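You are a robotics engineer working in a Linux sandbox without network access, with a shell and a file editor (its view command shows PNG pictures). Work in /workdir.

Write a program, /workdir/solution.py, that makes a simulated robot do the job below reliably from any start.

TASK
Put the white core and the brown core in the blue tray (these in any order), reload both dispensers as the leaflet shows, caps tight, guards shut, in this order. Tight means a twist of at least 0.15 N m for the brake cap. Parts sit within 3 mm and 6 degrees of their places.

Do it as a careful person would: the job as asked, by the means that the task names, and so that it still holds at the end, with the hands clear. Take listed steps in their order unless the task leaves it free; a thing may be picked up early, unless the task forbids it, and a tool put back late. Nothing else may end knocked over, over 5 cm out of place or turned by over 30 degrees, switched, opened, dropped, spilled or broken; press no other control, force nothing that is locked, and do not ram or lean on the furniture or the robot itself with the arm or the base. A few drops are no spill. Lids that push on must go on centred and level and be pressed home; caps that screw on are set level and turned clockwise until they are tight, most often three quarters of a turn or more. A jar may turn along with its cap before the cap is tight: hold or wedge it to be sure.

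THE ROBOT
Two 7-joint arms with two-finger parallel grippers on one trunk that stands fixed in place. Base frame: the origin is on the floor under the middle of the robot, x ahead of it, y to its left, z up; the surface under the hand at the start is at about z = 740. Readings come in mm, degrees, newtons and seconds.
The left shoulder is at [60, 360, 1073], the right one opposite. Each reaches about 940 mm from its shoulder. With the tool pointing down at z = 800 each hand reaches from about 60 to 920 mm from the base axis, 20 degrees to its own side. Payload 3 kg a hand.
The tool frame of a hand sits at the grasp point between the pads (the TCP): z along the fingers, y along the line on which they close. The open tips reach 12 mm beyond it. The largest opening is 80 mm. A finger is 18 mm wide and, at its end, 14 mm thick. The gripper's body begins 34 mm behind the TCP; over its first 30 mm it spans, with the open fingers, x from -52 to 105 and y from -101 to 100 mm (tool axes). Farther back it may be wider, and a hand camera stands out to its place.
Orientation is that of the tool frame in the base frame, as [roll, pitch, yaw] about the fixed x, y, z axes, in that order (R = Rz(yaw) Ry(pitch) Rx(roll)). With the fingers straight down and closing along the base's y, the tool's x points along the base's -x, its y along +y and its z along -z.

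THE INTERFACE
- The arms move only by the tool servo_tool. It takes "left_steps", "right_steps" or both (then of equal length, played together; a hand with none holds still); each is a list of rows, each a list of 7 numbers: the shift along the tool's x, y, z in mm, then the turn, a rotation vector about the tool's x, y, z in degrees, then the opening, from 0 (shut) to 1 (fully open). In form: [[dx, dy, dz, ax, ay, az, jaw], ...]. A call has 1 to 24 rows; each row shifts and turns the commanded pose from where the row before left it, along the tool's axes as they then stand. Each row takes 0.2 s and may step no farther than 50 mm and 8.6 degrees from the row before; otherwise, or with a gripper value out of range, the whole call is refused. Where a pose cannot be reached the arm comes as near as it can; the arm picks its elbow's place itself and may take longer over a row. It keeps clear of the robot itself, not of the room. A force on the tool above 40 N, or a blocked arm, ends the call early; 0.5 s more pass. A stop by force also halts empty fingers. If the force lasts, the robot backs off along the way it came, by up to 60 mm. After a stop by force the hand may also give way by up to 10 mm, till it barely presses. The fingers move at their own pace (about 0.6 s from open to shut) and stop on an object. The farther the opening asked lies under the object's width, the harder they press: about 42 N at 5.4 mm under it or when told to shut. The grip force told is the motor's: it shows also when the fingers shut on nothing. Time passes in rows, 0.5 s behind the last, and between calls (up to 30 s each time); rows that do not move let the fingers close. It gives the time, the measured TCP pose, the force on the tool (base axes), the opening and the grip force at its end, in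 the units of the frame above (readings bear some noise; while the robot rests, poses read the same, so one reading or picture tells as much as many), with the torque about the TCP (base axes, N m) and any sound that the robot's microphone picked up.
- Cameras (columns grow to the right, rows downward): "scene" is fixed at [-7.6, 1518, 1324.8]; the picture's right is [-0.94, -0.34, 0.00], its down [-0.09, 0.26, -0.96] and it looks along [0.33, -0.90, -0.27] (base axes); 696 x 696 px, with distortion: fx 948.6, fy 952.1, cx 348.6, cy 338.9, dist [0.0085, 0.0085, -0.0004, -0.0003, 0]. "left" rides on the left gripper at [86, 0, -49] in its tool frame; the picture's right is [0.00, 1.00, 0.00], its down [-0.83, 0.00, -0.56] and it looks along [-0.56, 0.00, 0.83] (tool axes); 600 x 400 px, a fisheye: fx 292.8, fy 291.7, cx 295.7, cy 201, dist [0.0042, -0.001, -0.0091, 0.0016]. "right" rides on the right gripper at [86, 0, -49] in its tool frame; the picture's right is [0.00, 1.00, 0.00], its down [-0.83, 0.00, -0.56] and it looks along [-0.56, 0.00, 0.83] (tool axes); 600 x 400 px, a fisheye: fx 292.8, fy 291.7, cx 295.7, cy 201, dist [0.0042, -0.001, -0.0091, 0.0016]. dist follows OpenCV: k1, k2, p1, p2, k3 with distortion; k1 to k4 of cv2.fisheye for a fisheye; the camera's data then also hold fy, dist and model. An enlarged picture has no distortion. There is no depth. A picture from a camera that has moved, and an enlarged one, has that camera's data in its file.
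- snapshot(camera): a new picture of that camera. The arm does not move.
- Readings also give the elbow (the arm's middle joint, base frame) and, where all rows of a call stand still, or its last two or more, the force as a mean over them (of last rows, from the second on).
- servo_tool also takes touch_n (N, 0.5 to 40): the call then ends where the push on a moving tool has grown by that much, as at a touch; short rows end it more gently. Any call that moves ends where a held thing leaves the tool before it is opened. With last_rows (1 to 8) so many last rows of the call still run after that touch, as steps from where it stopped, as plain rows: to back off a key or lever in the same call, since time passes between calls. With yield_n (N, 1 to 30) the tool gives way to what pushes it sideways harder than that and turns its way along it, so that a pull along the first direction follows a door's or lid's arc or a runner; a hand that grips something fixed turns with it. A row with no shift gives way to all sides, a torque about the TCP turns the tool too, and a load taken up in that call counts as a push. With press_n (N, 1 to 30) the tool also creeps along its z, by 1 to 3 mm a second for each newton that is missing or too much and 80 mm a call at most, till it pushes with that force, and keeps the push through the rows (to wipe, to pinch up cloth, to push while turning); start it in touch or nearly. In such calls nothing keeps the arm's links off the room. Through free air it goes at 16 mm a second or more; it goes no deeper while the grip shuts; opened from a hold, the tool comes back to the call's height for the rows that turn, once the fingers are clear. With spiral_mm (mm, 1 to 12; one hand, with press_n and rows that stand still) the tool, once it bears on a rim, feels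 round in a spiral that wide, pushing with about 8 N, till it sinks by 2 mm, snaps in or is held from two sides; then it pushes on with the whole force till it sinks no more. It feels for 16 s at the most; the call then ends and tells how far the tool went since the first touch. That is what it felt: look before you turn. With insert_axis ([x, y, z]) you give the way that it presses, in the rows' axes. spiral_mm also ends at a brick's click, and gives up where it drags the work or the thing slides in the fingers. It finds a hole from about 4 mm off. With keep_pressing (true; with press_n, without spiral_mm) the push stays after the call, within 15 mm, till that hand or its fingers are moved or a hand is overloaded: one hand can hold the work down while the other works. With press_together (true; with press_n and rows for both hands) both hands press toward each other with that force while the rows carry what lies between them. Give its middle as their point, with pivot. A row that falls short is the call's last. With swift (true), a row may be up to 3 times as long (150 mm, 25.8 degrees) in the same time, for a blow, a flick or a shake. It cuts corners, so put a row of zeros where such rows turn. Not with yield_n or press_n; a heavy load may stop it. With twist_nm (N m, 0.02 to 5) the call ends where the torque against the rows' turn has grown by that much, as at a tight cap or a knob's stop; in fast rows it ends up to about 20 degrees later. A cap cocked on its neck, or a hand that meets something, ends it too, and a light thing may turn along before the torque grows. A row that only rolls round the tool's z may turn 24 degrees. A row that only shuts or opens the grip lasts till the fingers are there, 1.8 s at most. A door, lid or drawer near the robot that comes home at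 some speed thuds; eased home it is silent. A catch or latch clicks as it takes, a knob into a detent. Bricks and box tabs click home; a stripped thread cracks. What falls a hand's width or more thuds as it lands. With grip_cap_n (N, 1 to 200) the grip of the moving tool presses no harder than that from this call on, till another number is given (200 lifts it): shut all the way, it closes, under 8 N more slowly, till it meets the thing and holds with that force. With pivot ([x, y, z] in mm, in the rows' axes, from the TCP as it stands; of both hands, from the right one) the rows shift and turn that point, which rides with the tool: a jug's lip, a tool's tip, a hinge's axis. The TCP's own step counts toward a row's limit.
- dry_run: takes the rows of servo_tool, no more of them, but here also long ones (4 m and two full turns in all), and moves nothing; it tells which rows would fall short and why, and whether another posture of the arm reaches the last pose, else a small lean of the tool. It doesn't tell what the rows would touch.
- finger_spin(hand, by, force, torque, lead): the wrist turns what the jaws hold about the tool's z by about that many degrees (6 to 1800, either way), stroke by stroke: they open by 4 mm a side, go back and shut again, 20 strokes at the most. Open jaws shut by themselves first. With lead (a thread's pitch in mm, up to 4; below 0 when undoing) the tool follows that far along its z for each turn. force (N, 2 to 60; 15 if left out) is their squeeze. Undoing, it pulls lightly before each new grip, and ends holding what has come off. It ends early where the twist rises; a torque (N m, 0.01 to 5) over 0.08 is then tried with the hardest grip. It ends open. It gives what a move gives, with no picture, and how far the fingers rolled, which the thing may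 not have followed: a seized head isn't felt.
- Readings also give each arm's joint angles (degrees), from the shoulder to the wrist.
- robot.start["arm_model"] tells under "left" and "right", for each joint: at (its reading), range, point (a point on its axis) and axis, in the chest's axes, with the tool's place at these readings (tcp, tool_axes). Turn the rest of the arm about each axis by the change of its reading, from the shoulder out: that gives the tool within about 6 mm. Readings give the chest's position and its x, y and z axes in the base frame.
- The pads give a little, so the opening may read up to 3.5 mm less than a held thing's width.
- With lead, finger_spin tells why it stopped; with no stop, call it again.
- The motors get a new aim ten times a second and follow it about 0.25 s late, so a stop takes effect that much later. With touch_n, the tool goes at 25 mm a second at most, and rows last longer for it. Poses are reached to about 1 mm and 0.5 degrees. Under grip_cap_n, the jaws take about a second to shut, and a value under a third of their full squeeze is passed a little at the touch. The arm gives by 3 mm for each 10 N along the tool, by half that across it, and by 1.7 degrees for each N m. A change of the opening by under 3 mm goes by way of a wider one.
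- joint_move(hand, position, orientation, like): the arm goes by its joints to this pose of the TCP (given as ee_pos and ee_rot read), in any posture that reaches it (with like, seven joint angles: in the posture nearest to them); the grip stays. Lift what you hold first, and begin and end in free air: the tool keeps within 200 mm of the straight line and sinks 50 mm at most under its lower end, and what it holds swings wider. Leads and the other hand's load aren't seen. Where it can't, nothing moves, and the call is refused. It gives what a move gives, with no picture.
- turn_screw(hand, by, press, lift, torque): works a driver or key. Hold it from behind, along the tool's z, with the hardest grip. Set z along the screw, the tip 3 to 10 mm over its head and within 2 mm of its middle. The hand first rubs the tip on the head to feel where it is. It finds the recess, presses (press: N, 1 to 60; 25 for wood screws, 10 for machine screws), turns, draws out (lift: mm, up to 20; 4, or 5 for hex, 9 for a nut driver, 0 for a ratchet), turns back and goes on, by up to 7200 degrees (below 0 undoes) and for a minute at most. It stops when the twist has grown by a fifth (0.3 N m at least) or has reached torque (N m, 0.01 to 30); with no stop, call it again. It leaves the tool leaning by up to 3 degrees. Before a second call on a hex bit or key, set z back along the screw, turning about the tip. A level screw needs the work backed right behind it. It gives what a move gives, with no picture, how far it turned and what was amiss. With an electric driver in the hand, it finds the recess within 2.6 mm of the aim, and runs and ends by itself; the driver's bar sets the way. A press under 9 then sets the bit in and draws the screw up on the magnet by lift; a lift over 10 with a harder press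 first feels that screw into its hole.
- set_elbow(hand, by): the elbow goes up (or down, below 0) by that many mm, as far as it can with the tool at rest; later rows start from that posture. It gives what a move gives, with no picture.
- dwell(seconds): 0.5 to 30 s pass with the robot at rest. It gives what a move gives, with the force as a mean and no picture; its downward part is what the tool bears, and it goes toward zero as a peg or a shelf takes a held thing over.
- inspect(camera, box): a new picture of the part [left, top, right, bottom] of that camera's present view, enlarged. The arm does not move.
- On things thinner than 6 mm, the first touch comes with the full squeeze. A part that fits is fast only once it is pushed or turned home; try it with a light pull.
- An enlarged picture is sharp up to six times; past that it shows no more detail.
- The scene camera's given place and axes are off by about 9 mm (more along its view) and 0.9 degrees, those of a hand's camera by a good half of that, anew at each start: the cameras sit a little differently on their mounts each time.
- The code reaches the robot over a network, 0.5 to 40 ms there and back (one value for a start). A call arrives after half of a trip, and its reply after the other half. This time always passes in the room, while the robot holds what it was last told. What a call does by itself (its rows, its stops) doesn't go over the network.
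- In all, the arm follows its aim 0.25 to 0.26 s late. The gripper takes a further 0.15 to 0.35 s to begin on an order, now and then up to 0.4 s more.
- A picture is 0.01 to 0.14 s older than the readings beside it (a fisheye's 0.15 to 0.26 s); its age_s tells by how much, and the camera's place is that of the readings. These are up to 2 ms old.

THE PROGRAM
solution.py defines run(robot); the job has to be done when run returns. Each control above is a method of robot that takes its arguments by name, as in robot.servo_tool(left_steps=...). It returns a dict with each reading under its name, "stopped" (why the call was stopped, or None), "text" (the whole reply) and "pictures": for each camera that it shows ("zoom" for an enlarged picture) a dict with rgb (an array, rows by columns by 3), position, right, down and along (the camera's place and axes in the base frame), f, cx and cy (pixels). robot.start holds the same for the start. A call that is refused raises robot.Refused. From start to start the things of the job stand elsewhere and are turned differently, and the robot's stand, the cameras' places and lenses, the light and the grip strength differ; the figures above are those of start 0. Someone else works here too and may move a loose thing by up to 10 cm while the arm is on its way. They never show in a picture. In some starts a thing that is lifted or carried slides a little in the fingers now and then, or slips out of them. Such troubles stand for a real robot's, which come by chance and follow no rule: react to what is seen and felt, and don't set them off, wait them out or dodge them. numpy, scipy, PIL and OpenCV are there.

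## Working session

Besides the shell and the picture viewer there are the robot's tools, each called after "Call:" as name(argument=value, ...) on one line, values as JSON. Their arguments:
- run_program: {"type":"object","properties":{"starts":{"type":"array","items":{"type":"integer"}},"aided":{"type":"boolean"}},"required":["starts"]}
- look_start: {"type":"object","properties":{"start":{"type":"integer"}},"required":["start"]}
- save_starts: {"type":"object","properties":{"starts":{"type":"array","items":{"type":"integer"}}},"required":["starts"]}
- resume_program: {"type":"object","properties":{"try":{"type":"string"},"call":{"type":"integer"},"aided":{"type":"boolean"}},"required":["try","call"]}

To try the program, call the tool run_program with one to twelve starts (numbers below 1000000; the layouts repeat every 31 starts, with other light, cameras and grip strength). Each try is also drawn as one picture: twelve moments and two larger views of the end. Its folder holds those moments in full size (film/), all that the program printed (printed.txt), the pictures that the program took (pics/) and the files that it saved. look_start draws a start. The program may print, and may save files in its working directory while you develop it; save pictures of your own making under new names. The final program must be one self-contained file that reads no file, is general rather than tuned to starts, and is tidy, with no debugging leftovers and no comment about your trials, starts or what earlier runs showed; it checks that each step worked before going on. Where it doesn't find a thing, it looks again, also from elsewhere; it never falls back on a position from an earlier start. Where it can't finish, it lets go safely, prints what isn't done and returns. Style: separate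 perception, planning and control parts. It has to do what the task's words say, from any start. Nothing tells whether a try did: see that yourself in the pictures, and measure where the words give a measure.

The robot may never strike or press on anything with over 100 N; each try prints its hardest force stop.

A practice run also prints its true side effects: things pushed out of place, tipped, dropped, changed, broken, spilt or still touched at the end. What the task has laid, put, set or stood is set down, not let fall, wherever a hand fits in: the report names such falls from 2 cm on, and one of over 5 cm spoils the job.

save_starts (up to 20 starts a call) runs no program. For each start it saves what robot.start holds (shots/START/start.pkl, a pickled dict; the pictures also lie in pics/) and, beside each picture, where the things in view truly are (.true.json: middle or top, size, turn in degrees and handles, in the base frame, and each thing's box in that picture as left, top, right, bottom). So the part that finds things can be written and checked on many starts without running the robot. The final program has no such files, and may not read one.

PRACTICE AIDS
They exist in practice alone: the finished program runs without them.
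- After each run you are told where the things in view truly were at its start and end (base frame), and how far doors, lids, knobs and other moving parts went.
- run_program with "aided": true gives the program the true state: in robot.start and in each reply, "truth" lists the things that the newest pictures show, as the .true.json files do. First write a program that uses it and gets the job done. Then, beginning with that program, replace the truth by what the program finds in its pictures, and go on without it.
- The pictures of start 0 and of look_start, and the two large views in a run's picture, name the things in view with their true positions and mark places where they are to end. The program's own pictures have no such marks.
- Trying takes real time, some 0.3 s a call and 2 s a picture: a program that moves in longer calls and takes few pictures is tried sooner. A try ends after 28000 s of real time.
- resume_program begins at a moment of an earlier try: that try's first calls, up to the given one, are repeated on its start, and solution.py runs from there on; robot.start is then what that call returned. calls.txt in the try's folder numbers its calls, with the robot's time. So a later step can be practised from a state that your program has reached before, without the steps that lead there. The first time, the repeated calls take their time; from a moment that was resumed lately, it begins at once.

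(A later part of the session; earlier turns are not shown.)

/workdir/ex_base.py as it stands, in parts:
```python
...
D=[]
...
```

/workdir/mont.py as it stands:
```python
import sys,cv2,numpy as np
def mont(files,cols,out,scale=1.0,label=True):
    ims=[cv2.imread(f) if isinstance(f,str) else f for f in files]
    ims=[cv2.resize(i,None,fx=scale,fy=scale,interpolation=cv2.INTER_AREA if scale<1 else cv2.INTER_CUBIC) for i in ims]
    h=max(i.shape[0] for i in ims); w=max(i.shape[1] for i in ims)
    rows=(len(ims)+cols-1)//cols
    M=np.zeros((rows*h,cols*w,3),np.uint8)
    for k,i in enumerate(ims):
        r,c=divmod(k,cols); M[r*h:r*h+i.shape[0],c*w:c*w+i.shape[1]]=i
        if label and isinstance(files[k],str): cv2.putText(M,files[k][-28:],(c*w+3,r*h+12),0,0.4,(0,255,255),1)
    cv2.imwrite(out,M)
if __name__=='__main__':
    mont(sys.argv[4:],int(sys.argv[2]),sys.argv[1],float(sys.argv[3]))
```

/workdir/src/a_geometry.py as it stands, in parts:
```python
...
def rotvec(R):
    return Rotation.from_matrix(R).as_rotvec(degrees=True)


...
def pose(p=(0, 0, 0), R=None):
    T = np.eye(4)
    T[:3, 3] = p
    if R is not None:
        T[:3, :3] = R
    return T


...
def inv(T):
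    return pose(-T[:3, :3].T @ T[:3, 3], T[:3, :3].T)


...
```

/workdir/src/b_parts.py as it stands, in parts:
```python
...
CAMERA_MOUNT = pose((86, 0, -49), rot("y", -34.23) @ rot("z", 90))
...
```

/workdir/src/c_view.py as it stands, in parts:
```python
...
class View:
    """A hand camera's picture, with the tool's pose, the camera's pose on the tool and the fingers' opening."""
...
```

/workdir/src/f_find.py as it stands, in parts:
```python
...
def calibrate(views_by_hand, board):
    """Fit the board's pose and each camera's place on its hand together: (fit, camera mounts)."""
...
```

View /workdir/v/s.png

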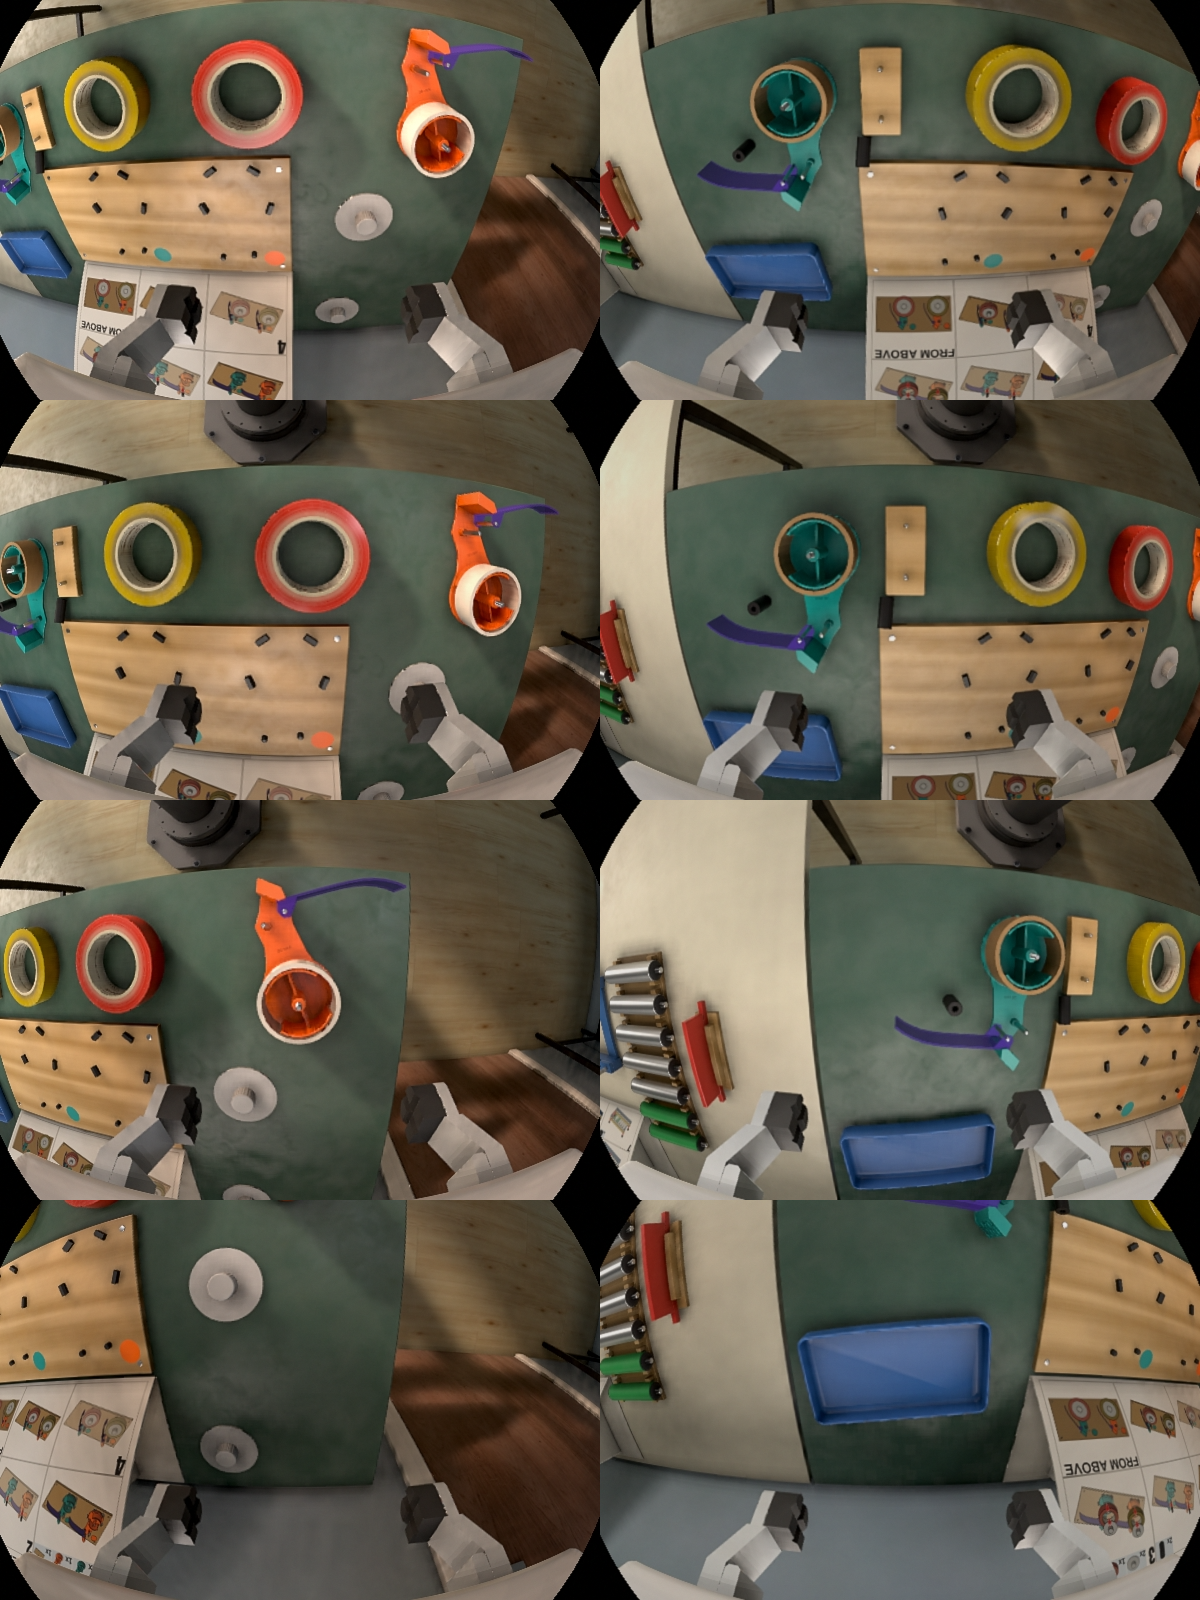

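Call:
run_program(starts=[0,1,2,3,5,6,7,8,9,11,12,13], aided=true)

```text
start 0: the program ran to its end; ended at 51 s after 33 calls; force stops 0; side effects: none; picture: runs/024_start0/film.png
truly, at the start (base frame, mm): white core middle [520.0, 263.0, 770.0], turned -128.0 degrees; scrap tray top [644.0, -443.0, 744.0], turned -86.0 degrees; brown core middle [441.0, -454.0, 770.0], turned -81.0 degrees; orange hand dispenser middle [496.0, 302.0, 770.0], turned 32.0 degrees; pressure roller middle [562.0, 32.0, 748.0], turned 88.0 degrees; yellow refill roll middle [504.0, -150.0, 757.0], turned 90.0 degrees; teal hand dispenser middle [434.0, -409.0, 770.0], turned 9.0 degrees; pressure roller middle [459.0, -239.0, 772.0], turned -68.0 degrees; red refill roll middle [485.0, 11.0, 757.0], turned -81.0 degrees; brake cap middle [823.0, 240.0, 751.0], turned 174.0 degrees; brake cap middle [684.0, 218.0, 751.0], turned 122.0 degrees; teal hand dispenser guard middle [506.0, -345.0, 770.0], turned to 70.0 degrees (shut 14.0, open 70.0); blue tray middle [644.0, -443.0, 755.0], turned -86.0 degrees; orange hand dispenser guard middle [539.0, 389.0, 770.0], turned to 70.0 degrees (shut 14.0, open 70.0); leaflet middle [890.0, -83.0, 873.0], turned -90.0 degrees
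truly, at the end (base frame, mm): white core middle [520.0, 263.0, 770.0], turned -128.0 degrees; scrap tray top [644.0, -443.0, 744.0], turned -86.0 degrees; brown core middle [441.0, -454.0, 770.0], turned -81.0 degrees; orange hand dispenser middle [496.0, 302.0, 770.0], turned 32.0 degrees; pressure roller middle [562.0, 32.0, 748.0], turned 88.0 degrees; yellow refill roll middle [504.0, -150.0, 757.0], turned 90.0 degrees; teal hand dispenser middle [434.0, -409.0, 770.0], turned 9.0 degrees; pressure roller middle [459.0, -239.0, 772.0], turned -68.0 degrees; red refill roll middle [485.0, 11.0, 757.0], turned -81.0 degrees; brake cap middle [823.0, 240.0, 751.0], turned 174.0 degrees; brake cap middle [684.0, 218.0, 751.0], turned 122.0 degrees; leaflet middle [890.0, -83.0, 873.0], turned -90.0 degrees; orange hand dispenser guard middle [539.0, 389.0, 770.0], turned to 70.0 degrees (shut 14.0, open 70.0); teal hand dispenser guard middle [506.0, -345.0, 770.0], turned to 70.0 degrees (shut 14.0, open 70.0); blue tray middle [644.0, -443.0, 755.0], turned -86.0 degrees
truly, parts that move: teal hand dispenser guard turns from 14 (shut) to 70 (open) degrees: 70 at the start, 70 to 70 on the way, 70 at the end; orange hand dispenser guard turns from 14 (shut) to 70 (open) degrees: 70 at the start, 70 to 70 on the way, 70 at the end; light switch rocker turns from -7 (shut) to 7 (open) degrees: 7 at the start, 7 to 7 on the way, 7 at the end
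-80 0 4; -165 5 3; -45 20 1; 0 10 1; 60 5 0; 80 0 3; -195 5 1; 45 20 1; -15 20 2; -60 5 2; 1.0 4714 [ 642.69 -134.8   752.35] -0.07 [-0.26  0.4  -0.46 -0.47  0.18  0.01  1.8   0.45 -2.03  0.13 -0.07 -0.15] 5755 102

start 1: the program ran to its end; ended at 48 s after 33 calls; force stops 0; side effects: none; picture: runs/024_start1/film.png
truly, at the start (base frame, mm): white core middle [548.0, 379.0, 770.0], turned 132.0 degrees; scrap tray top [846.0, -281.0, 744.0], turned -89.0 degrees; brown core middle [645.0, -232.0, 770.0], turned 52.0 degrees; orange hand dispenser middle [590.0, 396.0, 771.0], turned -67.0 degrees; pressure roller middle [688.0, -36.0, 770.0], turned 143.0 degrees; yellow refill roll middle [534.0, 16.0, 757.0], turned 97.0 degrees; teal hand dispenser middle [618.0, -267.0, 770.0], turned 142.0 degrees; pressure roller middle [473.0, -241.0, 758.0], turned -148.0 degrees; red refill roll middle [537.0, 197.0, 757.0], turned -173.0 degrees; brake cap middle [771.0, 490.0, 751.0], turned -81.0 degrees; brake cap middle [890.0, 376.0, 751.0], turned -92.0 degrees; teal hand dispenser guard middle [521.0, -257.0, 770.0], turned to 70.0 degrees (shut 14.0, open 70.0); orange hand dispenser guard middle [669.0, 341.0, 771.0], turned to 70.0 degrees (shut 14.0, open 70.0)
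truly, at the end (base frame, mm): white core middle [548.0, 379.0, 770.0], turned 132.0 degrees; scrap tray top [846.0, -281.0, 744.0], turned -89.0 degrees; brown core middle [645.0, -232.0, 770.0], turned 52.0 degrees; orange hand dispenser middle [590.0, 396.0, 771.0], turned -67.0 degrees; pressure roller middle [688.0, -36.0, 770.0], turned 143.0 degrees; yellow refill roll middle [534.0, 16.0, 757.0], turned 97.0 degrees; teal hand dispenser middle [618.0, -267.0, 770.0], turned 142.0 degrees; pressure roller middle [473.0, -241.0, 758.0], turned -148.0 degrees; red refill roll middle [537.0, 197.0, 757.0], turned -173.0 degrees; brake cap middle [771.0, 490.0, 751.0], turned -81.0 degrees; brake cap middle [890.0, 376.0, 751.0], turned -92.0 degrees; leaflet middle [942.0, 65.0, 873.0], turned -91.0 degrees; orange hand dispenser guard middle [669.0, 341.0, 771.0], turned to 70.0 degrees (shut 14.0, open 70.0); teal hand dispenser guard middle [521.0, -257.0, 770.0], turned to 70.0 degrees (shut 14.0, open 70.0)
truly, parts that move: teal hand dispenser guard turns from 14 (shut) to 70 (open) degrees: 70 at the start, 70 to 70 on the way, 70 at the end; orange hand dispenser guard turns from 14 (shut) to 70 (open) degrees: 70 at the start, 70 to 70 on the way, 70 at the end; light switch rocker turns from -7 (shut) to 7 (open) degrees: 7 at the start, 7 to 7 on the way, 7 at the end
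-80 0 2; -165 5 1; -45 20 2; 15 15 1; 60 5 0; 80 5 2; -195 5 1; 45 20 2; 0 5 3; -30 5 1; 0.97 4478 [692.98  15.2  751.99] 0.0 [-2.76  2.77 22.28 -0.11  0.03  0.27 -1.74 -0.46 -1.85 -0.41  0.39  0.09] 5784 107

start 2: the program ran to its end; ended at 54 s after 33 calls; force stops 0; side effects: none; picture: runs/024_start2/film.png
truly, at the start (base frame, mm): white core middle [573.0, 408.0, 770.0], turned 104.0 degrees; scrap tray top [787.0, -392.0, 744.0], turned -118.0 degrees; brown core middle [613.0, -416.0, 770.0], turned -83.0 degrees; orange hand dispenser middle [617.0, 404.0, 770.0], turned -96.0 degrees; pressure roller middle [670.0, -213.0, 758.0], turned 159.0 degrees; yellow refill roll middle [595.0, -48.0, 757.0], turned 88.0 degrees; teal hand dispenser middle [607.0, -371.0, 770.0], turned 7.0 degrees; pressure roller middle [804.0, -171.0, 770.0], turned 178.0 degrees; red refill roll middle [597.0, 171.0, 757.0], turned 116.0 degrees; brake cap middle [835.0, 390.0, 751.0], turned 160.0 degrees; brake cap middle [807.0, 259.0, 751.0], turned -49.0 degrees; orange hand dispenser guard middle [660.0, 317.0, 770.0], turned to 70.0 degrees (shut 14.0, open 70.0); teal hand dispenser guard middle [683.0, -310.0, 770.0], turned to 70.0 degrees (shut 14.0, open 70.0); blue tray middle [787.0, -392.0, 755.0], turned -118.0 degrees
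truly, at the end (base frame, mm): white core middle [573.0, 408.0, 770.0], turned 104.0 degrees; scrap tray top [787.0, -392.0, 744.0], turned -118.0 degrees; brown core middle [613.0, -416.0, 770.0], turned -83.0 degrees; orange hand dispenser middle [617.0, 404.0, 770.0], turned -96.0 degrees; pressure roller middle [670.0, -213.0, 758.0], turned 159.0 degrees; yellow refill roll middle [595.0, -48.0, 757.0], turned 88.0 degrees; teal hand dispenser middle [607.0, -371.0, 770.0], turned 7.0 degrees; pressure roller middle [804.0, -171.0, 770.0], turned 178.0 degrees; red refill roll middle [597.0, 171.0, 757.0], turned 116.0 degrees; brake cap middle [835.0, 390.0, 751.0], turned 160.0 degrees; brake cap middle [807.0, 259.0, 751.0], turned -49.0 degrees; leaflet middle [991.0, -22.0, 873.0], turned -91.0 degrees; teal hand dispenser guard middle [683.0, -310.0, 770.0], turned to 70.0 degrees (shut 14.0, open 70.0); orange hand dispenser guard middle [660.0, 317.0, 770.0], turned to 70.0 degrees (shut 14.0, open 70.0); blue tray middle [787.0, -392.0, 755.0], turned -118.0 degrees
truly, parts that move: orange hand dispenser guard turns from 14 (shut) to 70 (open) degrees: 70 at the start, 70 to 70 on the way, 70 at the end; teal hand dispenser guard turns from 14 (shut) to 70 (open) degrees: 70 at the start, 70 to 70 on the way, 70 at the end; light switch rocker turns from -7 (shut) to 7 (open) degrees: 7 at the start, 7 to 7 on the way, 7 at the end
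-80 0 3; -165 0 2; -45 20 1; 75 20 1; 60 5 2; 80 0 2; -195 5 2; 45 20 1; -75 20 1; -60 5 2; 0.96 4339 [743.22 -84.73 750.81] 0.12 [ 1.61 -5.05 -5.03  0.5   0.01  0.06  0.65  0.05  9.1  -0.23  0.36  0.08] 5826 95

start 3: the program ran to its end; ended at 53 s after 33 calls; force stops 0; side effects: none; picture: runs/024_start3/film.png
truly, at the start (base frame, mm): white core middle [597.0, 315.0, 770.0], turned 120.0 degrees; scrap tray top [862.0, -379.0, 744.0], turned -89.0 degrees; brown core middle [676.0, -357.0, 770.0], turned 88.0 degrees; orange hand dispenser middle [642.0, 323.0, 770.0], turned -80.0 degrees; pressure roller middle [576.0, -385.0, 758.0], turned 90.0 degrees; yellow refill roll middle [578.0, -43.0, 757.0], turned 39.0 degrees; teal hand dispenser middle [674.0, -402.0, 770.0], turned 178.0 degrees; pressure roller middle [798.0, -175.0, 770.0], turned -151.0 degrees; red refill roll middle [550.0, 154.0, 757.0], turned -148.0 degrees; brake cap middle [856.0, 406.0, 751.0], turned -140.0 degrees; brake cap middle [848.0, 269.0, 751.0], turned -22.0 degrees; orange hand dispenser guard middle [707.0, 252.0, 770.0], turned to 70.0 degrees (shut 14.0, open 70.0); teal hand dispenser guard middle [590.0, -450.0, 770.0], turned to 70.0 degrees (shut 14.0, open 70.0)
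truly, at the end (base frame, mm): white core middle [597.0, 315.0, 770.0], turned 120.0 degrees; scrap tray top [862.0, -379.0, 744.0], turned -89.0 degrees; brown core middle [676.0, -357.0, 770.0], turned 88.0 degrees; orange hand dispenser middle [642.0, 323.0, 770.0], turned -80.0 degrees; pressure roller middle [576.0, -385.0, 758.0], turned 90.0 degrees; yellow refill roll middle [578.0, -43.0, 757.0], turned 39.0 degrees; teal hand dispenser middle [674.0, -402.0, 770.0], turned 178.0 degrees; pressure roller middle [798.0, -175.0, 770.0], turned -151.0 degrees; red refill roll middle [550.0, 154.0, 757.0], turned -148.0 degrees; brake cap middle [856.0, 406.0, 751.0], turned -140.0 degrees; brake cap middle [848.0, 269.0, 751.0], turned -22.0 degrees; leaflet middle [992.0, -37.0, 873.0], turned -89.0 degrees; orange hand dispenser guard middle [707.0, 252.0, 770.0], turned to 70.0 degrees (shut 14.0, open 70.0); blue tray middle [862.0, -379.0, 755.0], turned -89.0 degrees
truly, parts that move: orange hand dispenser guard turns from 14 (shut) to 70 (open) degrees: 70 at the start, 70 to 70 on the way, 70 at the end; teal hand dispenser guard turns from 14 (shut) to 70 (open) degrees: 70 at the start, 70 to 70 on the way, 70 at the end
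-80 0 2; -165 0 2; -45 20 1; 75 20 0; 60 5 1; 80 0 5; -195 5 3; 45 20 1; -75 20 1; -60 5 1; 0.92 4118 [743.22 -84.8  751.94] 0.02 [  2.46   1.74  -7.14  -0.23   0.11   0.07   1.01   5.11 -10.82  -0.47   0.36   0.  ] 5786 110

start 5: the program ran to its end; ended at 51 s after 33 calls; force stops 0; side effects: none; picture: runs/024_start5/film.png
truly, at the start (base frame, mm): white core middle [518.0, 330.0, 770.0], turned 128.0 degrees; scrap tray top [780.0, -455.0, 744.0], turned -79.0 degrees; brown core middle [396.0, -466.0, 770.0], turned 163.0 degrees; orange hand dispenser middle [561.0, 344.0, 770.0], turned -72.0 degrees; pressure roller middle [592.0, -184.0, 770.0], turned -49.0 degrees; yellow refill roll middle [454.0, -156.0, 757.0], turned 87.0 degrees; teal hand dispenser middle [439.0, -479.0, 770.0], turned -107.0 degrees; pressure roller middle [614.0, -75.0, 770.0], turned -121.0 degrees; red refill roll middle [449.0, 130.0, 757.0], turned -20.0 degrees; brake cap middle [815.0, 272.0, 751.0], turned -28.0 degrees; brake cap middle [668.0, 209.0, 751.0], turned 96.0 degrees; orange hand dispenser guard middle [634.0, 281.0, 770.0], turned to 70.0 degrees (shut 14.0, open 70.0); leaflet middle [844.0, -80.0, 873.0], turned -90.0 degrees; blue tray middle [780.0, -455.0, 755.0], turned -79.0 degrees
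truly, at the end (base frame, mm): white core middle [518.0, 330.0, 770.0], turned 128.0 degrees; scrap tray top [780.0, -455.0, 744.0], turned -79.0 degrees; brown core middle [396.0, -466.0, 770.0], turned 163.0 degrees; orange hand dispenser middle [561.0, 344.0, 770.0], turned -72.0 degrees; pressure roller middle [592.0, -184.0, 770.0], turned -49.0 degrees; yellow refill roll middle [454.0, -156.0, 757.0], turned 87.0 degrees; teal hand dispenser middle [439.0, -479.0, 770.0], turned -107.0 degrees; pressure roller middle [614.0, -75.0, 770.0], turned -121.0 degrees; red refill roll middle [449.0, 130.0, 757.0], turned -20.0 degrees; brake cap middle [815.0, 272.0, 751.0], turned -28.0 degrees; brake cap middle [668.0, 209.0, 751.0], turned 96.0 degrees; leaflet middle [844.0, -80.0, 873.0], turned -90.0 degrees; orange hand dispenser guard middle [634.0, 281.0, 770.0], turned to 70.0 degrees (shut 14.0, open 70.0)
truly, parts that move: orange hand dispenser guard turns from 14 (shut) to 70 (open) degrees: 70 at the start, 70 to 70 on the way, 70 at the end; teal hand dispenser guard turns from 14 (shut) to 70 (open) degrees: 70 at the start, 70 to 70 on the way, 70 at the end
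-80 0 2; -165 5 1; -45 20 1; 15 20 1; 45 5 0; 80 0 1; -195 5 1; 45 20 1; 0 20 1; -60 5 1; 0.93 4364 [ 592.99 -134.62  752.26] 0.04 [-1.88 -2.2   1.12 -0.17  0.89  0.5   5.53  4.46 15.8   0.04 -0.05 -0.25] 5782 109

start 6: the program ran to its end; ended at 50 s after 33 calls; force stops 0; side effects: none; picture: runs/024_start6/film.png
truly, at the start (base frame, mm): white core middle [536.0, 433.0, 770.0], turned 95.0 degrees; scrap tray top [811.0, -334.0, 744.0], turned -105.0 degrees; brown core middle [556.0, -314.0, 770.0], turned 119.0 degrees; orange hand dispenser middle [579.0, 422.0, 770.0], turned -105.0 degrees; pressure roller middle [638.0, -50.0, 770.0], turned 149.0 degrees; yellow refill roll middle [520.0, -57.0, 757.0], turned 85.0 degrees; teal hand dispenser middle [578.0, -353.0, 770.0], turned -151.0 degrees; pressure roller middle [705.0, 85.0, 770.0], turned 168.0 degrees; red refill roll middle [504.0, 105.0, 757.0], turned 130.0 degrees; brake cap middle [818.0, 427.0, 751.0], turned 106.0 degrees; brake cap middle [491.0, 288.0, 751.0], turned -178.0 degrees; orange hand dispenser guard middle [608.0, 329.0, 770.0], turned to 70.0 degrees (shut 14.0, open 70.0); blue tray middle [811.0, -334.0, 755.0], turned -105.0 degrees; teal hand dispenser guard middle [532.0, -438.0, 770.0], turned to 70.0 degrees (shut 14.0, open 70.0); leaflet middle [891.0, 23.0, 873.0], turned -91.0 degrees
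truly, at the end (base frame, mm): white core middle [536.0, 433.0, 770.0], turned 95.0 degrees; scrap tray top [811.0, -334.0, 744.0], turned -105.0 degrees; brown core middle [556.0, -314.0, 770.0], turned 119.0 degrees; orange hand dispenser middle [579.0, 422.0, 770.0], turned -105.0 degrees; pressure roller middle [638.0, -50.0, 770.0], turned 149.0 degrees; yellow refill roll middle [520.0, -57.0, 757.0], turned 85.0 degrees; teal hand dispenser middle [578.0, -353.0, 770.0], turned -151.0 degrees; pressure roller middle [705.0, 85.0, 770.0], turned 168.0 degrees; red refill roll middle [504.0, 105.0, 757.0], turned 130.0 degrees; brake cap middle [818.0, 427.0, 751.0], turned 106.0 degrees; brake cap middle [491.0, 288.0, 751.0], turned -178.0 degrees; leaflet middle [891.0, 23.0, 873.0], turned -91.0 degrees; orange hand dispenser guard middle [608.0, 329.0, 770.0], turned to 70.0 degrees (shut 14.0, open 70.0)
truly, parts that move: orange hand dispenser guard turns from 14 (shut) to 70 (open) degrees: 70 at the start, 70 to 70 on the way, 70 at the end; teal hand dispenser guard turns from 14 (shut) to 70 (open) degrees: 70 at the start, 70 to 70 on the way, 70 at the end
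-80 0 3; -165 5 2; -45 20 1; 15 20 0; 60 5 1; 80 0 1; -195 5 1; 45 20 1; 0 10 2; -60 5 1; 0.98 4599 [643.05 -34.61 752.59] 0.05 [ 2.14  4.7   0.54  0.3  -0.03 -0.04 -0.05  3.13  0.89 -0.1   0.07 -0.08] 5754 108

start 7: the program ran to its end; ended at 50 s after 33 calls; force stops 0; side effects: none; picture: runs/024_start7/film.png
truly, at the start (base frame, mm): white core middle [600.0, 537.0, 770.0], turned 113.0 degrees; scrap tray top [842.0, -268.0, 744.0], turned -86.0 degrees; brown core middle [602.0, -262.0, 770.0], turned -86.0 degrees; orange hand dispenser middle [645.0, 539.0, 770.0], turned -87.0 degrees; pressure roller middle [782.0, 140.0, 770.0], turned -91.0 degrees; yellow refill roll middle [516.0, 27.0, 757.0], turned 92.0 degrees; teal hand dispenser middle [600.0, -217.0, 770.0], turned 4.0 degrees; pressure roller middle [606.0, 79.0, 758.0], turned -102.0 degrees; red refill roll middle [549.0, 195.0, 757.0], turned -104.0 degrees; brake cap middle [805.0, 418.0, 751.0], turned 22.0 degrees; brake cap middle [551.0, 356.0, 751.0], turned -27.0 degrees; teal hand dispenser guard middle [678.0, -160.0, 770.0], turned to 70.0 degrees (shut 14.0, open 70.0); orange hand dispenser guard middle [700.0, 459.0, 770.0], turned to 70.0 degrees (shut 14.0, open 70.0); blue tray middle [842.0, -268.0, 755.0], turned -86.0 degrees
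truly, at the end (base frame, mm): white core middle [600.0, 537.0, 770.0], turned 113.0 degrees; scrap tray top [842.0, -268.0, 744.0], turned -86.0 degrees; brown core middle [602.0, -262.0, 770.0], turned -86.0 degrees; orange hand dispenser middle [645.0, 539.0, 770.0], turned -87.0 degrees; pressure roller middle [782.0, 140.0, 770.0], turned -91.0 degrees; yellow refill roll middle [516.0, 27.0, 757.0], turned 92.0 degrees; teal hand dispenser middle [600.0, -217.0, 770.0], turned 4.0 degrees; pressure roller middle [606.0, 79.0, 758.0], turned -102.0 degrees; red refill roll middle [549.0, 195.0, 757.0], turned -104.0 degrees; brake cap middle [805.0, 418.0, 751.0], turned 22.0 degrees; brake cap middle [551.0, 356.0, 751.0], turned -27.0 degrees; leaflet middle [945.0, 107.0, 873.0], turned -90.0 degrees; teal hand dispenser guard middle [678.0, -160.0, 770.0], turned to 70.0 degrees (shut 14.0, open 70.0); orange hand dispenser guard middle [700.0, 459.0, 770.0], turned to 70.0 degrees (shut 14.0, open 70.0)
truly, parts that move: teal hand dispenser guard turns from 14 (shut) to 70 (open) degrees: 70 at the start, 70 to 70 on the way, 70 at the end; orange hand dispenser guard turns from 14 (shut) to 70 (open) degrees: 70 at the start, 70 to 70 on the way, 70 at the end; light switch rocker turns from -7 (shut) to 7 (open) degrees: 7 at the start, 7 to 7 on the way, 7 at the end
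-80 0 1; -165 5 1; -45 20 1; 0 15 1; 60 5 1; 65 5 2; -195 10 2; 45 20 3; 0 5 2; 0 5 1; 0.98 4671 [693.03  65.23 751.17] 0.09 [ 2.09 -0.3   0.09  0.37  0.33 -0.04 -1.12  4.63  7.73  0.01  0.09  0.44] 5753 102

start 8: the program ran to its end; ended at 50 s after 33 calls; force stops 0; side effects: none; picture: runs/024_start8/film.png
truly, at the start (base frame, mm): white core middle [551.0, 376.0, 770.0], turned -158.0 degrees; scrap tray top [816.0, -362.0, 744.0], turned -102.0 degrees; brown core middle [573.0, -303.0, 770.0], turned -167.0 degrees; orange hand dispenser middle [550.0, 421.0, 770.0], turned 2.0 degrees; pressure roller middle [762.0, -132.0, 770.0], turned -137.0 degrees; yellow refill roll middle [532.0, -57.0, 757.0], turned 95.0 degrees; teal hand dispenser middle [617.0, -294.0, 770.0], turned -77.0 degrees; pressure roller middle [523.0, -173.0, 772.0], turned -72.0 degrees; red refill roll middle [516.0, 192.0, 757.0], turned -151.0 degrees; brake cap middle [890.0, 306.0, 751.0], turned -3.0 degrees; brake cap middle [737.0, 333.0, 751.0], turned 103.0 degrees; teal hand dispenser guard middle [685.0, -363.0, 770.0], turned to 70.0 degrees (shut 14.0, open 70.0); orange hand dispenser guard middle [630.0, 474.0, 770.0], turned to 70.0 degrees (shut 14.0, open 70.0); blue tray middle [816.0, -362.0, 755.0], turned -102.0 degrees
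truly, at the end (base frame, mm): white core middle [551.0, 376.0, 770.0], turned -158.0 degrees; scrap tray top [816.0, -362.0, 744.0], turned -102.0 degrees; brown core middle [573.0, -303.0, 770.0], turned -167.0 degrees; orange hand dispenser middle [550.0, 421.0, 770.0], turned 2.0 degrees; pressure roller middle [762.0, -132.0, 770.0], turned -137.0 degrees; yellow refill roll middle [532.0, -57.0, 757.0], turned 95.0 degrees; teal hand dispenser middle [617.0, -294.0, 770.0], turned -77.0 degrees; pressure roller middle [523.0, -173.0, 772.0], turned -72.0 degrees; red refill roll middle [516.0, 192.0, 757.0], turned -151.0 degrees; brake cap middle [890.0, 306.0, 751.0], turned -3.0 degrees; brake cap middle [737.0, 333.0, 751.0], turned 103.0 degrees; leaflet middle [939.0, 9.0, 873.0], turned -90.0 degrees; orange hand dispenser guard middle [630.0, 474.0, 770.0], turned to 70.0 degrees (shut 14.0, open 70.0)
truly, parts that move: teal hand dispenser guard turns from 14 (shut) to 70 (open) degrees: 70 at the start, 70 to 70 on the way, 70 at the end; orange hand dispenser guard turns from 14 (shut) to 70 (open) degrees: 70 at the start, 70 to 70 on the way, 70 at the end; light switch rocker turns from -7 (shut) to 7 (open) degrees: 7 at the start, 7 to 7 on the way, 7 at the end
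-80 0 2; -165 5 1; -45 20 1; 0 10 1; 60 5 1; 80 0 1; -195 0 1; 45 20 1; -60 20 2; -60 5 1; 0.95 4362 [693.18 -34.41 752.4 ] 0.12 [ -2.71  -4.91   7.8    0.37   0.07   0.19   0.23  -4.35 -11.88  -0.46  -0.13  -0.42] 5819 100

start 9: the program ran to its end; ended at 51 s after 33 calls; force stops 0; side effects: none; picture: runs/024_start9/film.png
truly, at the start (base frame, mm): white core middle [542.0, 331.0, 770.0], turned 53.0 degrees; scrap tray top [815.0, -398.0, 744.0], turned -98.0 degrees; brown core middle [571.0, -383.0, 770.0], turned -153.0 degrees; orange hand dispenser middle [566.0, 294.0, 770.0], turned -147.0 degrees; pressure roller middle [717.0, 44.0, 770.0], turned 37.0 degrees; yellow refill roll middle [564.0, -124.0, 757.0], turned 54.0 degrees; teal hand dispenser middle [611.0, -362.0, 770.0], turned -63.0 degrees; pressure roller middle [773.0, -35.0, 770.0], turned 20.0 degrees; red refill roll middle [524.0, 73.0, 757.0], turned 118.0 degrees; brake cap middle [897.0, 326.0, 751.0], turned 134.0 degrees; brake cap middle [748.0, 304.0, 751.0], turned 90.0 degrees; orange hand dispenser guard middle [526.0, 206.0, 770.0], turned to 70.0 degrees (shut 14.0, open 70.0); teal hand dispenser guard middle [694.0, -412.0, 770.0], turned to 70.0 degrees (shut 14.0, open 70.0)
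truly, at the end (base frame, mm): white core middle [542.0, 331.0, 770.0], turned 53.0 degrees; scrap tray top [815.0, -398.0, 744.0], turned -98.0 degrees; brown core middle [571.0, -383.0, 770.0], turned -153.0 degrees; orange hand dispenser middle [566.0, 294.0, 770.0], turned -147.0 degrees; pressure roller middle [717.0, 44.0, 770.0], turned 37.0 degrees; yellow refill roll middle [564.0, -124.0, 757.0], turned 54.0 degrees; teal hand dispenser middle [611.0, -362.0, 770.0], turned -63.0 degrees; pressure roller middle [773.0, -35.0, 770.0], turned 20.0 degrees; red refill roll middle [524.0, 73.0, 757.0], turned 118.0 degrees; brake cap middle [897.0, 326.0, 751.0], turned 134.0 degrees; brake cap middle [748.0, 304.0, 751.0], turned 90.0 degrees; leaflet middle [944.0, -30.0, 873.0], turned -90.0 degrees; orange hand dispenser guard middle [526.0, 206.0, 770.0], turned to 70.0 degrees (shut 14.0, open 70.0)
truly, parts that move: orange hand dispenser guard turns from 14 (shut) to 70 (open) degrees: 70 at the start, 70 to 70 on the way, 70 at the end; teal hand dispenser guard turns from 14 (shut) to 70 (open) degrees: 70 at the start, 70 to 70 on the way, 70 at the end
-80 0 4; -165 5 4; -45 20 1; 45 20 2; 60 5 3; 80 0 1; -195 5 2; 45 20 1; -60 20 1; -60 5 2; 0.94 4292 [693.54 -84.55 751.43] 0.27 [ 0.78 -3.98  1.98 -0.36  0.48 -0.36 -0.67  2.4  -3.57 -0.65 -0.14 -0.7 ] 5754 107

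start 11: the program ran to its end; ended at 50 s after 33 calls; force stops 0; side effects: none; picture: runs/024_start11/film.png
truly, at the start (base frame, mm): white core middle [599.0, 381.0, 770.0], turned 21.0 degrees; scrap tray top [783.0, -399.0, 744.0], turned -93.0 degrees; brown core middle [543.0, -368.0, 770.0], turned 167.0 degrees; orange hand dispenser middle [600.0, 336.0, 770.0], turned -179.0 degrees; pressure roller middle [755.0, -9.0, 770.0], turned -86.0 degrees; yellow refill roll middle [460.0, -89.0, 757.0], turned 160.0 degrees; teal hand dispenser middle [587.0, -378.0, 770.0], turned -103.0 degrees; pressure roller middle [721.0, -43.0, 770.0], turned 95.0 degrees; red refill roll middle [502.0, 85.0, 757.0], turned -153.0 degrees; brake cap middle [806.0, 277.0, 751.0], turned 139.0 degrees; brake cap middle [483.0, 375.0, 751.0], turned -87.0 degrees; teal hand dispenser guard middle [618.0, -470.0, 770.0], turned to 70.0 degrees (shut 14.0, open 70.0); orange hand dispenser guard middle [519.0, 283.0, 770.0], turned to 70.0 degrees (shut 14.0, open 70.0); blue tray middle [783.0, -399.0, 755.0], turned -93.0 degrees; leaflet middle [897.0, -18.0, 873.0], turned -90.0 degrees
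truly, at the end (base frame, mm): white core middle [599.0, 381.0, 770.0], turned 21.0 degrees; scrap tray top [783.0, -399.0, 744.0], turned -93.0 degrees; brown core middle [543.0, -368.0, 770.0], turned 167.0 degrees; orange hand dispenser middle [600.0, 336.0, 770.0], turned -179.0 degrees; pressure roller middle [755.0, -9.0, 770.0], turned -86.0 degrees; yellow refill roll middle [460.0, -89.0, 757.0], turned 160.0 degrees; teal hand dispenser middle [587.0, -378.0, 770.0], turned -103.0 degrees; pressure roller middle [721.0, -43.0, 770.0], turned 95.0 degrees; red refill roll middle [502.0, 85.0, 757.0], turned -153.0 degrees; brake cap middle [806.0, 277.0, 751.0], turned 139.0 degrees; brake cap middle [483.0, 375.0, 751.0], turned -87.0 degrees; leaflet middle [897.0, -18.0, 873.0], turned -90.0 degrees; orange hand dispenser guard middle [519.0, 283.0, 770.0], turned to 70.0 degrees (shut 14.0, open 70.0)
truly, parts that move: teal hand dispenser guard turns from 14 (shut) to 70 (open) degrees: 70 at the start, 70 to 70 on the way, 70 at the end; orange hand dispenser guard turns from 14 (shut) to 70 (open) degrees: 70 at the start, 70 to 70 on the way, 70 at the end
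-80 0 3; -165 5 1; -45 20 1; 0 15 1; 60 5 1; 80 0 2; -195 5 1; 45 20 1; -30 20 1; -60 5 2; 0.96 4462 [642.9  -84.89 751.74] 0.03 [-5.29 -1.04  5.07 -0.02  0.42 -0.38  5.09  3.34  4.59  0.09 -0.18 -0.02] 5818 96

start 12: the program ran to its end; ended at 49 s after 33 calls; force stops 0; side effects: none; picture: runs/024_start12/film.png
truly, at the start (base frame, mm): white core middle [538.0, 416.0, 770.0], turned 120.0 degrees; scrap tray top [812.0, -283.0, 744.0], turned -78.0 degrees; brown core middle [578.0, -253.0, 770.0], turned 154.0 degrees; orange hand dispenser middle [583.0, 423.0, 770.0], turned -80.0 degrees; pressure roller middle [734.0, 53.0, 770.0], turned -33.0 degrees; yellow refill roll middle [568.0, 31.0, 757.0], turned -94.0 degrees; teal hand dispenser middle [618.0, -273.0, 770.0], turned -116.0 degrees; pressure roller middle [787.0, -48.0, 770.0], turned -102.0 degrees; red refill roll middle [541.0, 239.0, 757.0], turned 60.0 degrees; brake cap middle [893.0, 493.0, 751.0], turned 166.0 degrees; brake cap middle [779.0, 408.0, 751.0], turned 92.0 degrees; orange hand dispenser guard middle [647.0, 352.0, 770.0], turned to 70.0 degrees (shut 14.0, open 70.0); teal hand dispenser guard middle [628.0, -369.0, 770.0], turned to 70.0 degrees (shut 14.0, open 70.0); blue tray middle [812.0, -283.0, 755.0], turned -78.0 degrees; leaflet middle [944.0, 70.0, 873.0], turned -90.0 degrees
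truly, at the end (base frame, mm): white core middle [538.0, 416.0, 770.0], turned 120.0 degrees; scrap tray top [812.0, -283.0, 744.0], turned -78.0 degrees; brown core middle [578.0, -253.0, 770.0], turned 154.0 degrees; orange hand dispenser middle [583.0, 423.0, 770.0], turned -80.0 degrees; pressure roller middle [734.0, 53.0, 770.0], turned -33.0 degrees; yellow refill roll middle [568.0, 31.0, 757.0], turned -94.0 degrees; teal hand dispenser middle [618.0, -273.0, 770.0], turned -116.0 degrees; pressure roller middle [787.0, -48.0, 770.0], turned -102.0 degrees; red refill roll middle [541.0, 239.0, 757.0], turned 60.0 degrees; brake cap middle [893.0, 493.0, 751.0], turned 166.0 degrees; brake cap middle [779.0, 408.0, 751.0], turned 92.0 degrees; leaflet middle [944.0, 70.0, 873.0], turned -90.0 degrees; orange hand dispenser guard middle [647.0, 352.0, 770.0], turned to 70.0 degrees (shut 14.0, open 70.0); blue tray middle [812.0, -283.0, 755.0], turned -78.0 degrees
truly, parts that move: orange hand dispenser guard turns from 14 (shut) to 70 (open) degrees: 70 at the start, 70 to 70 on the way, 70 at the end; teal hand dispenser guard turns from 14 (shut) to 70 (open) degrees: 70 at the start, 70 to 70 on the way, 70 at the end
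-80 0 2; -165 5 1; -45 20 1; 15 15 1; 60 5 1; 80 5 2; -195 5 2; 45 20 0; 0 5 1; -45 5 1; 0.99 4626 [692.99  14.99 751.9 ] -0.04 [ 0.18  1.42  2.61  0.13 -0.65  0.14  1.56  1.01 -0.92 -0.29  0.15  0.23] 5782 108

start 13: the program ran to its end; ended at 51 s after 33 calls; force stops 0; side effects: none; picture: runs/024_start13/film.png
truly, at the start (base frame, mm): white core middle [443.0, 300.0, 770.0], turned 168.0 degrees; scrap tray top [699.0, -398.0, 744.0], turned -121.0 degrees; brown core middle [380.0, -361.0, 770.0], turned -168.0 degrees; orange hand dispenser middle [466.0, 338.0, 770.0], turned -32.0 degrees; pressure roller middle [312.0, 63.0, 758.0], turned 10.0 degrees; yellow refill roll middle [390.0, -96.0, 757.0], turned -94.0 degrees; teal hand dispenser middle [424.0, -352.0, 770.0], turned -78.0 degrees; pressure roller middle [474.0, -210.0, 758.0], turned -30.0 degrees; red refill roll middle [426.0, 95.0, 757.0], turned -105.0 degrees; brake cap middle [672.0, 399.0, 751.0], turned 62.0 degrees; brake cap middle [660.0, 259.0, 751.0], turned -21.0 degrees; leaflet middle [794.0, -30.0, 873.0], turned -90.0 degrees; blue tray middle [699.0, -398.0, 755.0], turned -121.0 degrees; teal hand dispenser guard middle [491.0, -422.0, 770.0], turned to 70.0 degrees (shut 14.0, open 70.0); orange hand dispenser guard middle [563.0, 339.0, 770.0], turned to 70.0 degrees (shut 14.0, open 70.0)
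truly, at the end (base frame, mm): white core middle [443.0, 300.0, 770.0], turned 168.0 degrees; scrap tray top [699.0, -398.0, 744.0], turned -121.0 degrees; brown core middle [380.0, -361.0, 770.0], turned -168.0 degrees; orange hand dispenser middle [466.0, 338.0, 770.0], turned -32.0 degrees; pressure roller middle [312.0, 63.0, 758.0], turned 10.0 degrees; yellow refill roll middle [390.0, -96.0, 757.0], turned -94.0 degrees; teal hand dispenser middle [424.0, -352.0, 770.0], turned -78.0 degrees; pressure roller middle [474.0, -210.0, 758.0], turned -30.0 degrees; red refill roll middle [426.0, 95.0, 757.0], turned -105.0 degrees; brake cap middle [672.0, 399.0, 751.0], turned 62.0 degrees; brake cap middle [660.0, 259.0, 751.0], turned -21.0 degrees; leaflet middle [794.0, -30.0, 873.0], turned -90.0 degrees; orange hand dispenser guard middle [563.0, 339.0, 770.0], turned to 70.0 degrees (shut 14.0, open 70.0)
truly, parts that move: teal hand dispenser guard turns from 14 (shut) to 70 (open) degrees: 70 at the start, 70 to 70 on the way, 70 at the end; orange hand dispenser guard turns from 14 (shut) to 70 (open) degrees: 70 at the start, 70 to 70 on the way, 70 at the end; door lever turns from 0 (shut) to 40 (open) degrees: -0 at the start, -0 to -0 on the way, -0 at the end
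-80 0 5; -165 5 2; -45 20 1; 0 20 1; 60 5 2; 80 0 4; -195 5 1; 45 20 2; 0 20 2; -45 5 1; 0.99 4775 [542.84 -84.77 752.07] 0.04 [ -4.86   2.36 -12.51   0.33  -0.36   0.05   2.08  -2.    -4.12   0.13   0.07  -0.16] 5824 96
```

```bash
cd /workdir; cat ex_base.py; cat > prep.py <<'E'
from dev import *
import os
def given(p): return pose(p['position'],np.array([p['right'],p['down'],p['along']]).T)
for f in sorted(glob.glob('runs/02[34]_start*/D.pkl')):
    n=int(f.split('start')[1].split('/')[0])
    d=pickle.load(open(f,'rb'))
    V={h:[View(x['pic'],x['T'],CAMERA_MOUNT,x['w']) for x in d['D'] if x['h']==h and x['tag']!='survey'] for h in('left','right')}
    fit,m=calibrate(list(V.values()),d['board'])
    truth={}
    for t in d['start']+[t for x in d['D'] for t in x['truth']]:
        c=t.get('centre',t.get('top')); truth[(t['name'],round(c[0]),round(c[1]))]=t
    os.makedirs('cache',exist_ok=True)
    pickle.dump(dict(D=d['D'],board=fit.pose,mount=dict(left=m[0],right=m[1]),truth=list(truth.values())),open(f'cache/{n}.pkl','wb'))
    g=[inv(CAMERA_MOUNT)@inv(x['T'])@given(x['pic']) for x in d['D'] if x['h']=='left']
    g=np.array([np.r_[a[:3,3],rotvec(a[:3,:3])] for a in g])
    print(n,g.mean(0),g.std(0),round(d['D'][0]['pic']['f'],1))
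E
python prep.py
```

```text
import pickle
_a=np.arctan2(.5625,.8268)
NOM=pose([86,0,-49],np.column_stack([[0,1,0],[-np.cos(_a),0,-np.sin(_a)],[-np.sin(_a),0,np.cos(_a)]]))
MOUNT={'right':NOM@pose([1.69,.24,-1.34],from_rotvec([.26,-.07,-.2])),'left':NOM@pose([-.77,.4,.23],from_rotvec([-.38,.24,-.06]))}
np.set_printoptions(precision=2,suppress=True,linewidth=200)
D=[]
class A:
    def __init__(s,robot,h): s.robot,s.h=robot,h; s.take(robot.start); s.jaw=0.0 if s.r[h+'_grasp_force']>3 else min(1,s.r[h+'_width']/80); s.fish=None
    def take(s,r):
        s.r=r; s.T=pose(r[s.h+'_ee_pos'],rot('xyz',r[s.h+'_ee_rot'])); return r
    def say(s,tag=''):
        r,h=s.r,s.h
        extra=[l for l in r['text'].split('\n') if not l.startswith(('left','right','chest','time','truth','stopped'))]
        print(tag,f"t={r['time']} p={r[h+'_ee_pos']} r={r[h+'_ee_rot']} F={r[h+'_contact_force']} T={r[h+'_wrist_torque']} w={r[h+'_width']} g={r[h+'_grasp_force']} stop={r['stopped'] and r['stopped'][:70]}",*extra)
    def send(s,rows,**kw): return s.take(s.robot.servo_tool(**{s.h+'_steps':[[float(x) for x in r] for r in rows]},**kw))
    def go(s,T,jaw=None,step=40,still=1,**kw):
        if jaw is not None: s.jaw=jaw
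        d=T[:3,3]-s.T[:3,3]; R=s.T[:3,:3]; rv=rotvec(R.T@T[:3,:3])
        n=int(max(1,np.ceil(np.linalg.norm(d)/step),np.ceil(np.linalg.norm(rv)/8))); rows=[]
        for i in range(n): rows.append([*R.T@d/n,*rv/n,s.jaw]); R=R@from_rotvec(rv/n)
        rows+=[[0,0,0,0,0,0,s.jaw]]*still
        for i in range(0,len(rows),24):
            if s.send(rows[i:i+24],**kw)['stopped']: s.say('STOP'); break
        else:
            if np.linalg.norm(s.T[:3,3]-T[:3,3])>5: s.say('SHORT'); raise SystemExit
    def fine(s,T,tol=.5):
        es=[]
        for k in range(8):
            e=np.linalg.norm((T[:3,3]-s.T[:3,3])[:2]); es.append(round(float(e),2))
            if e<tol: break
            s.go(T)
        print('fine',es)
    def up(s,dz,**kw): s.go(shifted(s.T,UP*dz),**kw)
    def fingers(s,j,**kw): s.jaw=j; s.send([[0,0,0,0,0,0,j]]*2,**kw)
    def shot(s,p,rad,tag=''):
        v=View(dict(rgb=np.zeros((400,600,3),np.uint8),f=292.8,fy=291.7,cx=295.7,cy=201.,model='fisheye',dist=[0.0042,-0.001,-0.0091,0.0016]),s.T,MOUNT[s.h])
        u=v.project(np.array(p,float)); hp=292*np.arctan(rad/np.linalg.norm(v.eye-p))
        box=[int(max(0,u[0]-hp)),int(max(0,u[1]-hp)),int(min(600,u[0]+hp)),int(min(400,u[1]+hp))]
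        r=s.robot.inspect(camera=s.h,box=box); D.append(dict(h=s.h,tag=tag,pic=r['pictures']['zoom'],T=s.T.copy(),w=s.r[s.h+'_width'],truth=r.get('truth'))); pickle.dump(D,open('D.pkl','wb'))
    def look(s,p,dist,yaw,lean,rad,tag=''):
        R=pointing_down(yaw,lean); a=R@[-np.sin(np.radians(20)),0,np.cos(np.radians(20))]
        s.go(pose(np.array(p)-a*dist-R@NOM[:3,3],R),still=2); s.shot(p,rad,tag)
def P(p,yaw,lean=0): return pose(p,pointing_down(yaw,lean))

def pick(H,g,yaw,jaw,lift,hover=50,tag=''):
    H.go(P(g+UP*max(lift,hover),yaw),jaw=jaw); H.go(P(g+UP*hover,yaw)); H.fine(P(g+UP*hover,yaw),.7)
    H.go(P(g,yaw),touch_n=4); H.fingers(0); H.say('grip '+tag); H.up(lift,step=20)
def put(H,g,yaw,jaw,lift,hover=15,tag='',touch=4):
    H.go(P(g+UP*lift,yaw)); H.go(P(g+UP*hover,yaw)); H.fine(P(g+UP*hover,yaw))
    H.go(P(g-UP*3,yaw),touch_n=touch,step=4); print('  left',H.T[:3,3]-g); H.fingers(jaw); H.up(lift)
10 [-0.81 -0.17  0.18  0.02 -0.09  0.04] [0.79 0.54 0.4  0.04 0.05 0.03] 292.8
21 [ 0.17 -1.17 -0.49  0.    0.07 -0.02] [1.   0.83 0.55 0.04 0.03 0.04] 292.8
30 [-1.01 -0.57  0.1   0.06  0.07  0.01] [0.85 0.91 0.62 0.07 0.09 0.06] 292.8
4 [-0.54 -0.57 -0.04  0.02  0.01 -0.02] [0.58 0.68 0.41 0.03 0.03 0.04] 292.8
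0 [-0.82  0.1   0.45 -0.01 -0.02  0.04] [0.89 0.51 0.35 0.04 0.04 0.04] 292.8
1 [ 0.4  -0.73 -0.12 -0.04 -0.01  0.03] [0.83 0.6  0.44 0.07 0.03 0.04] 292.8
11 [ 0.7   0.11  0.23 -0.01 -0.01  0.02] [0.62 0.56 0.4  0.03 0.05 0.03] 292.8
12 [ 0.49 -0.87 -0.16 -0.   -0.05 -0.02] [0.98 0.65 0.56 0.06 0.06 0.04] 292.8
13 [-0.85 -0.74  0.12  0.    0.02 -0.07] [0.93 0.86 0.58 0.05 0.05 0.03] 292.8
2 [ 0.74 -0.16  0.09  0.06 -0.02 -0.  ] [0.9  0.73 0.49 0.06 0.05 0.05] 292.8
3 [ 0.36  0.66  0.55  0.   -0.03  0.04] [1.08 0.98 0.62 0.04 0.03 0.02] 292.8
5 [-0.66 -0.73 -0.01  0.02  0.01 -0.03] [0.7  0.83 0.51 0.03 0.03 0.03] 292.8
6 [-0.04 -1.04 -0.27  0.04 -0.01  0.09] [0.91 0.89 0.59 0.04 0.05 0.02] 292.8
7 [-0.95  0.24  0.57 -0.01 -0.01  0.04] [1.13 0.63 0.52 0.04 0.03 0.03] 292.8
8 [ 0.74 -0.08  0.08  0.    0.06 -0.  ] [0.72 0.5  0.42 0.04 0.03 0.03] 292.8
9 [-0.7   0.36  0.54 -0.03 -0.01 -0.04] [1.12 0.68 0.55 0.06 0.07 0.05] 292.8
```

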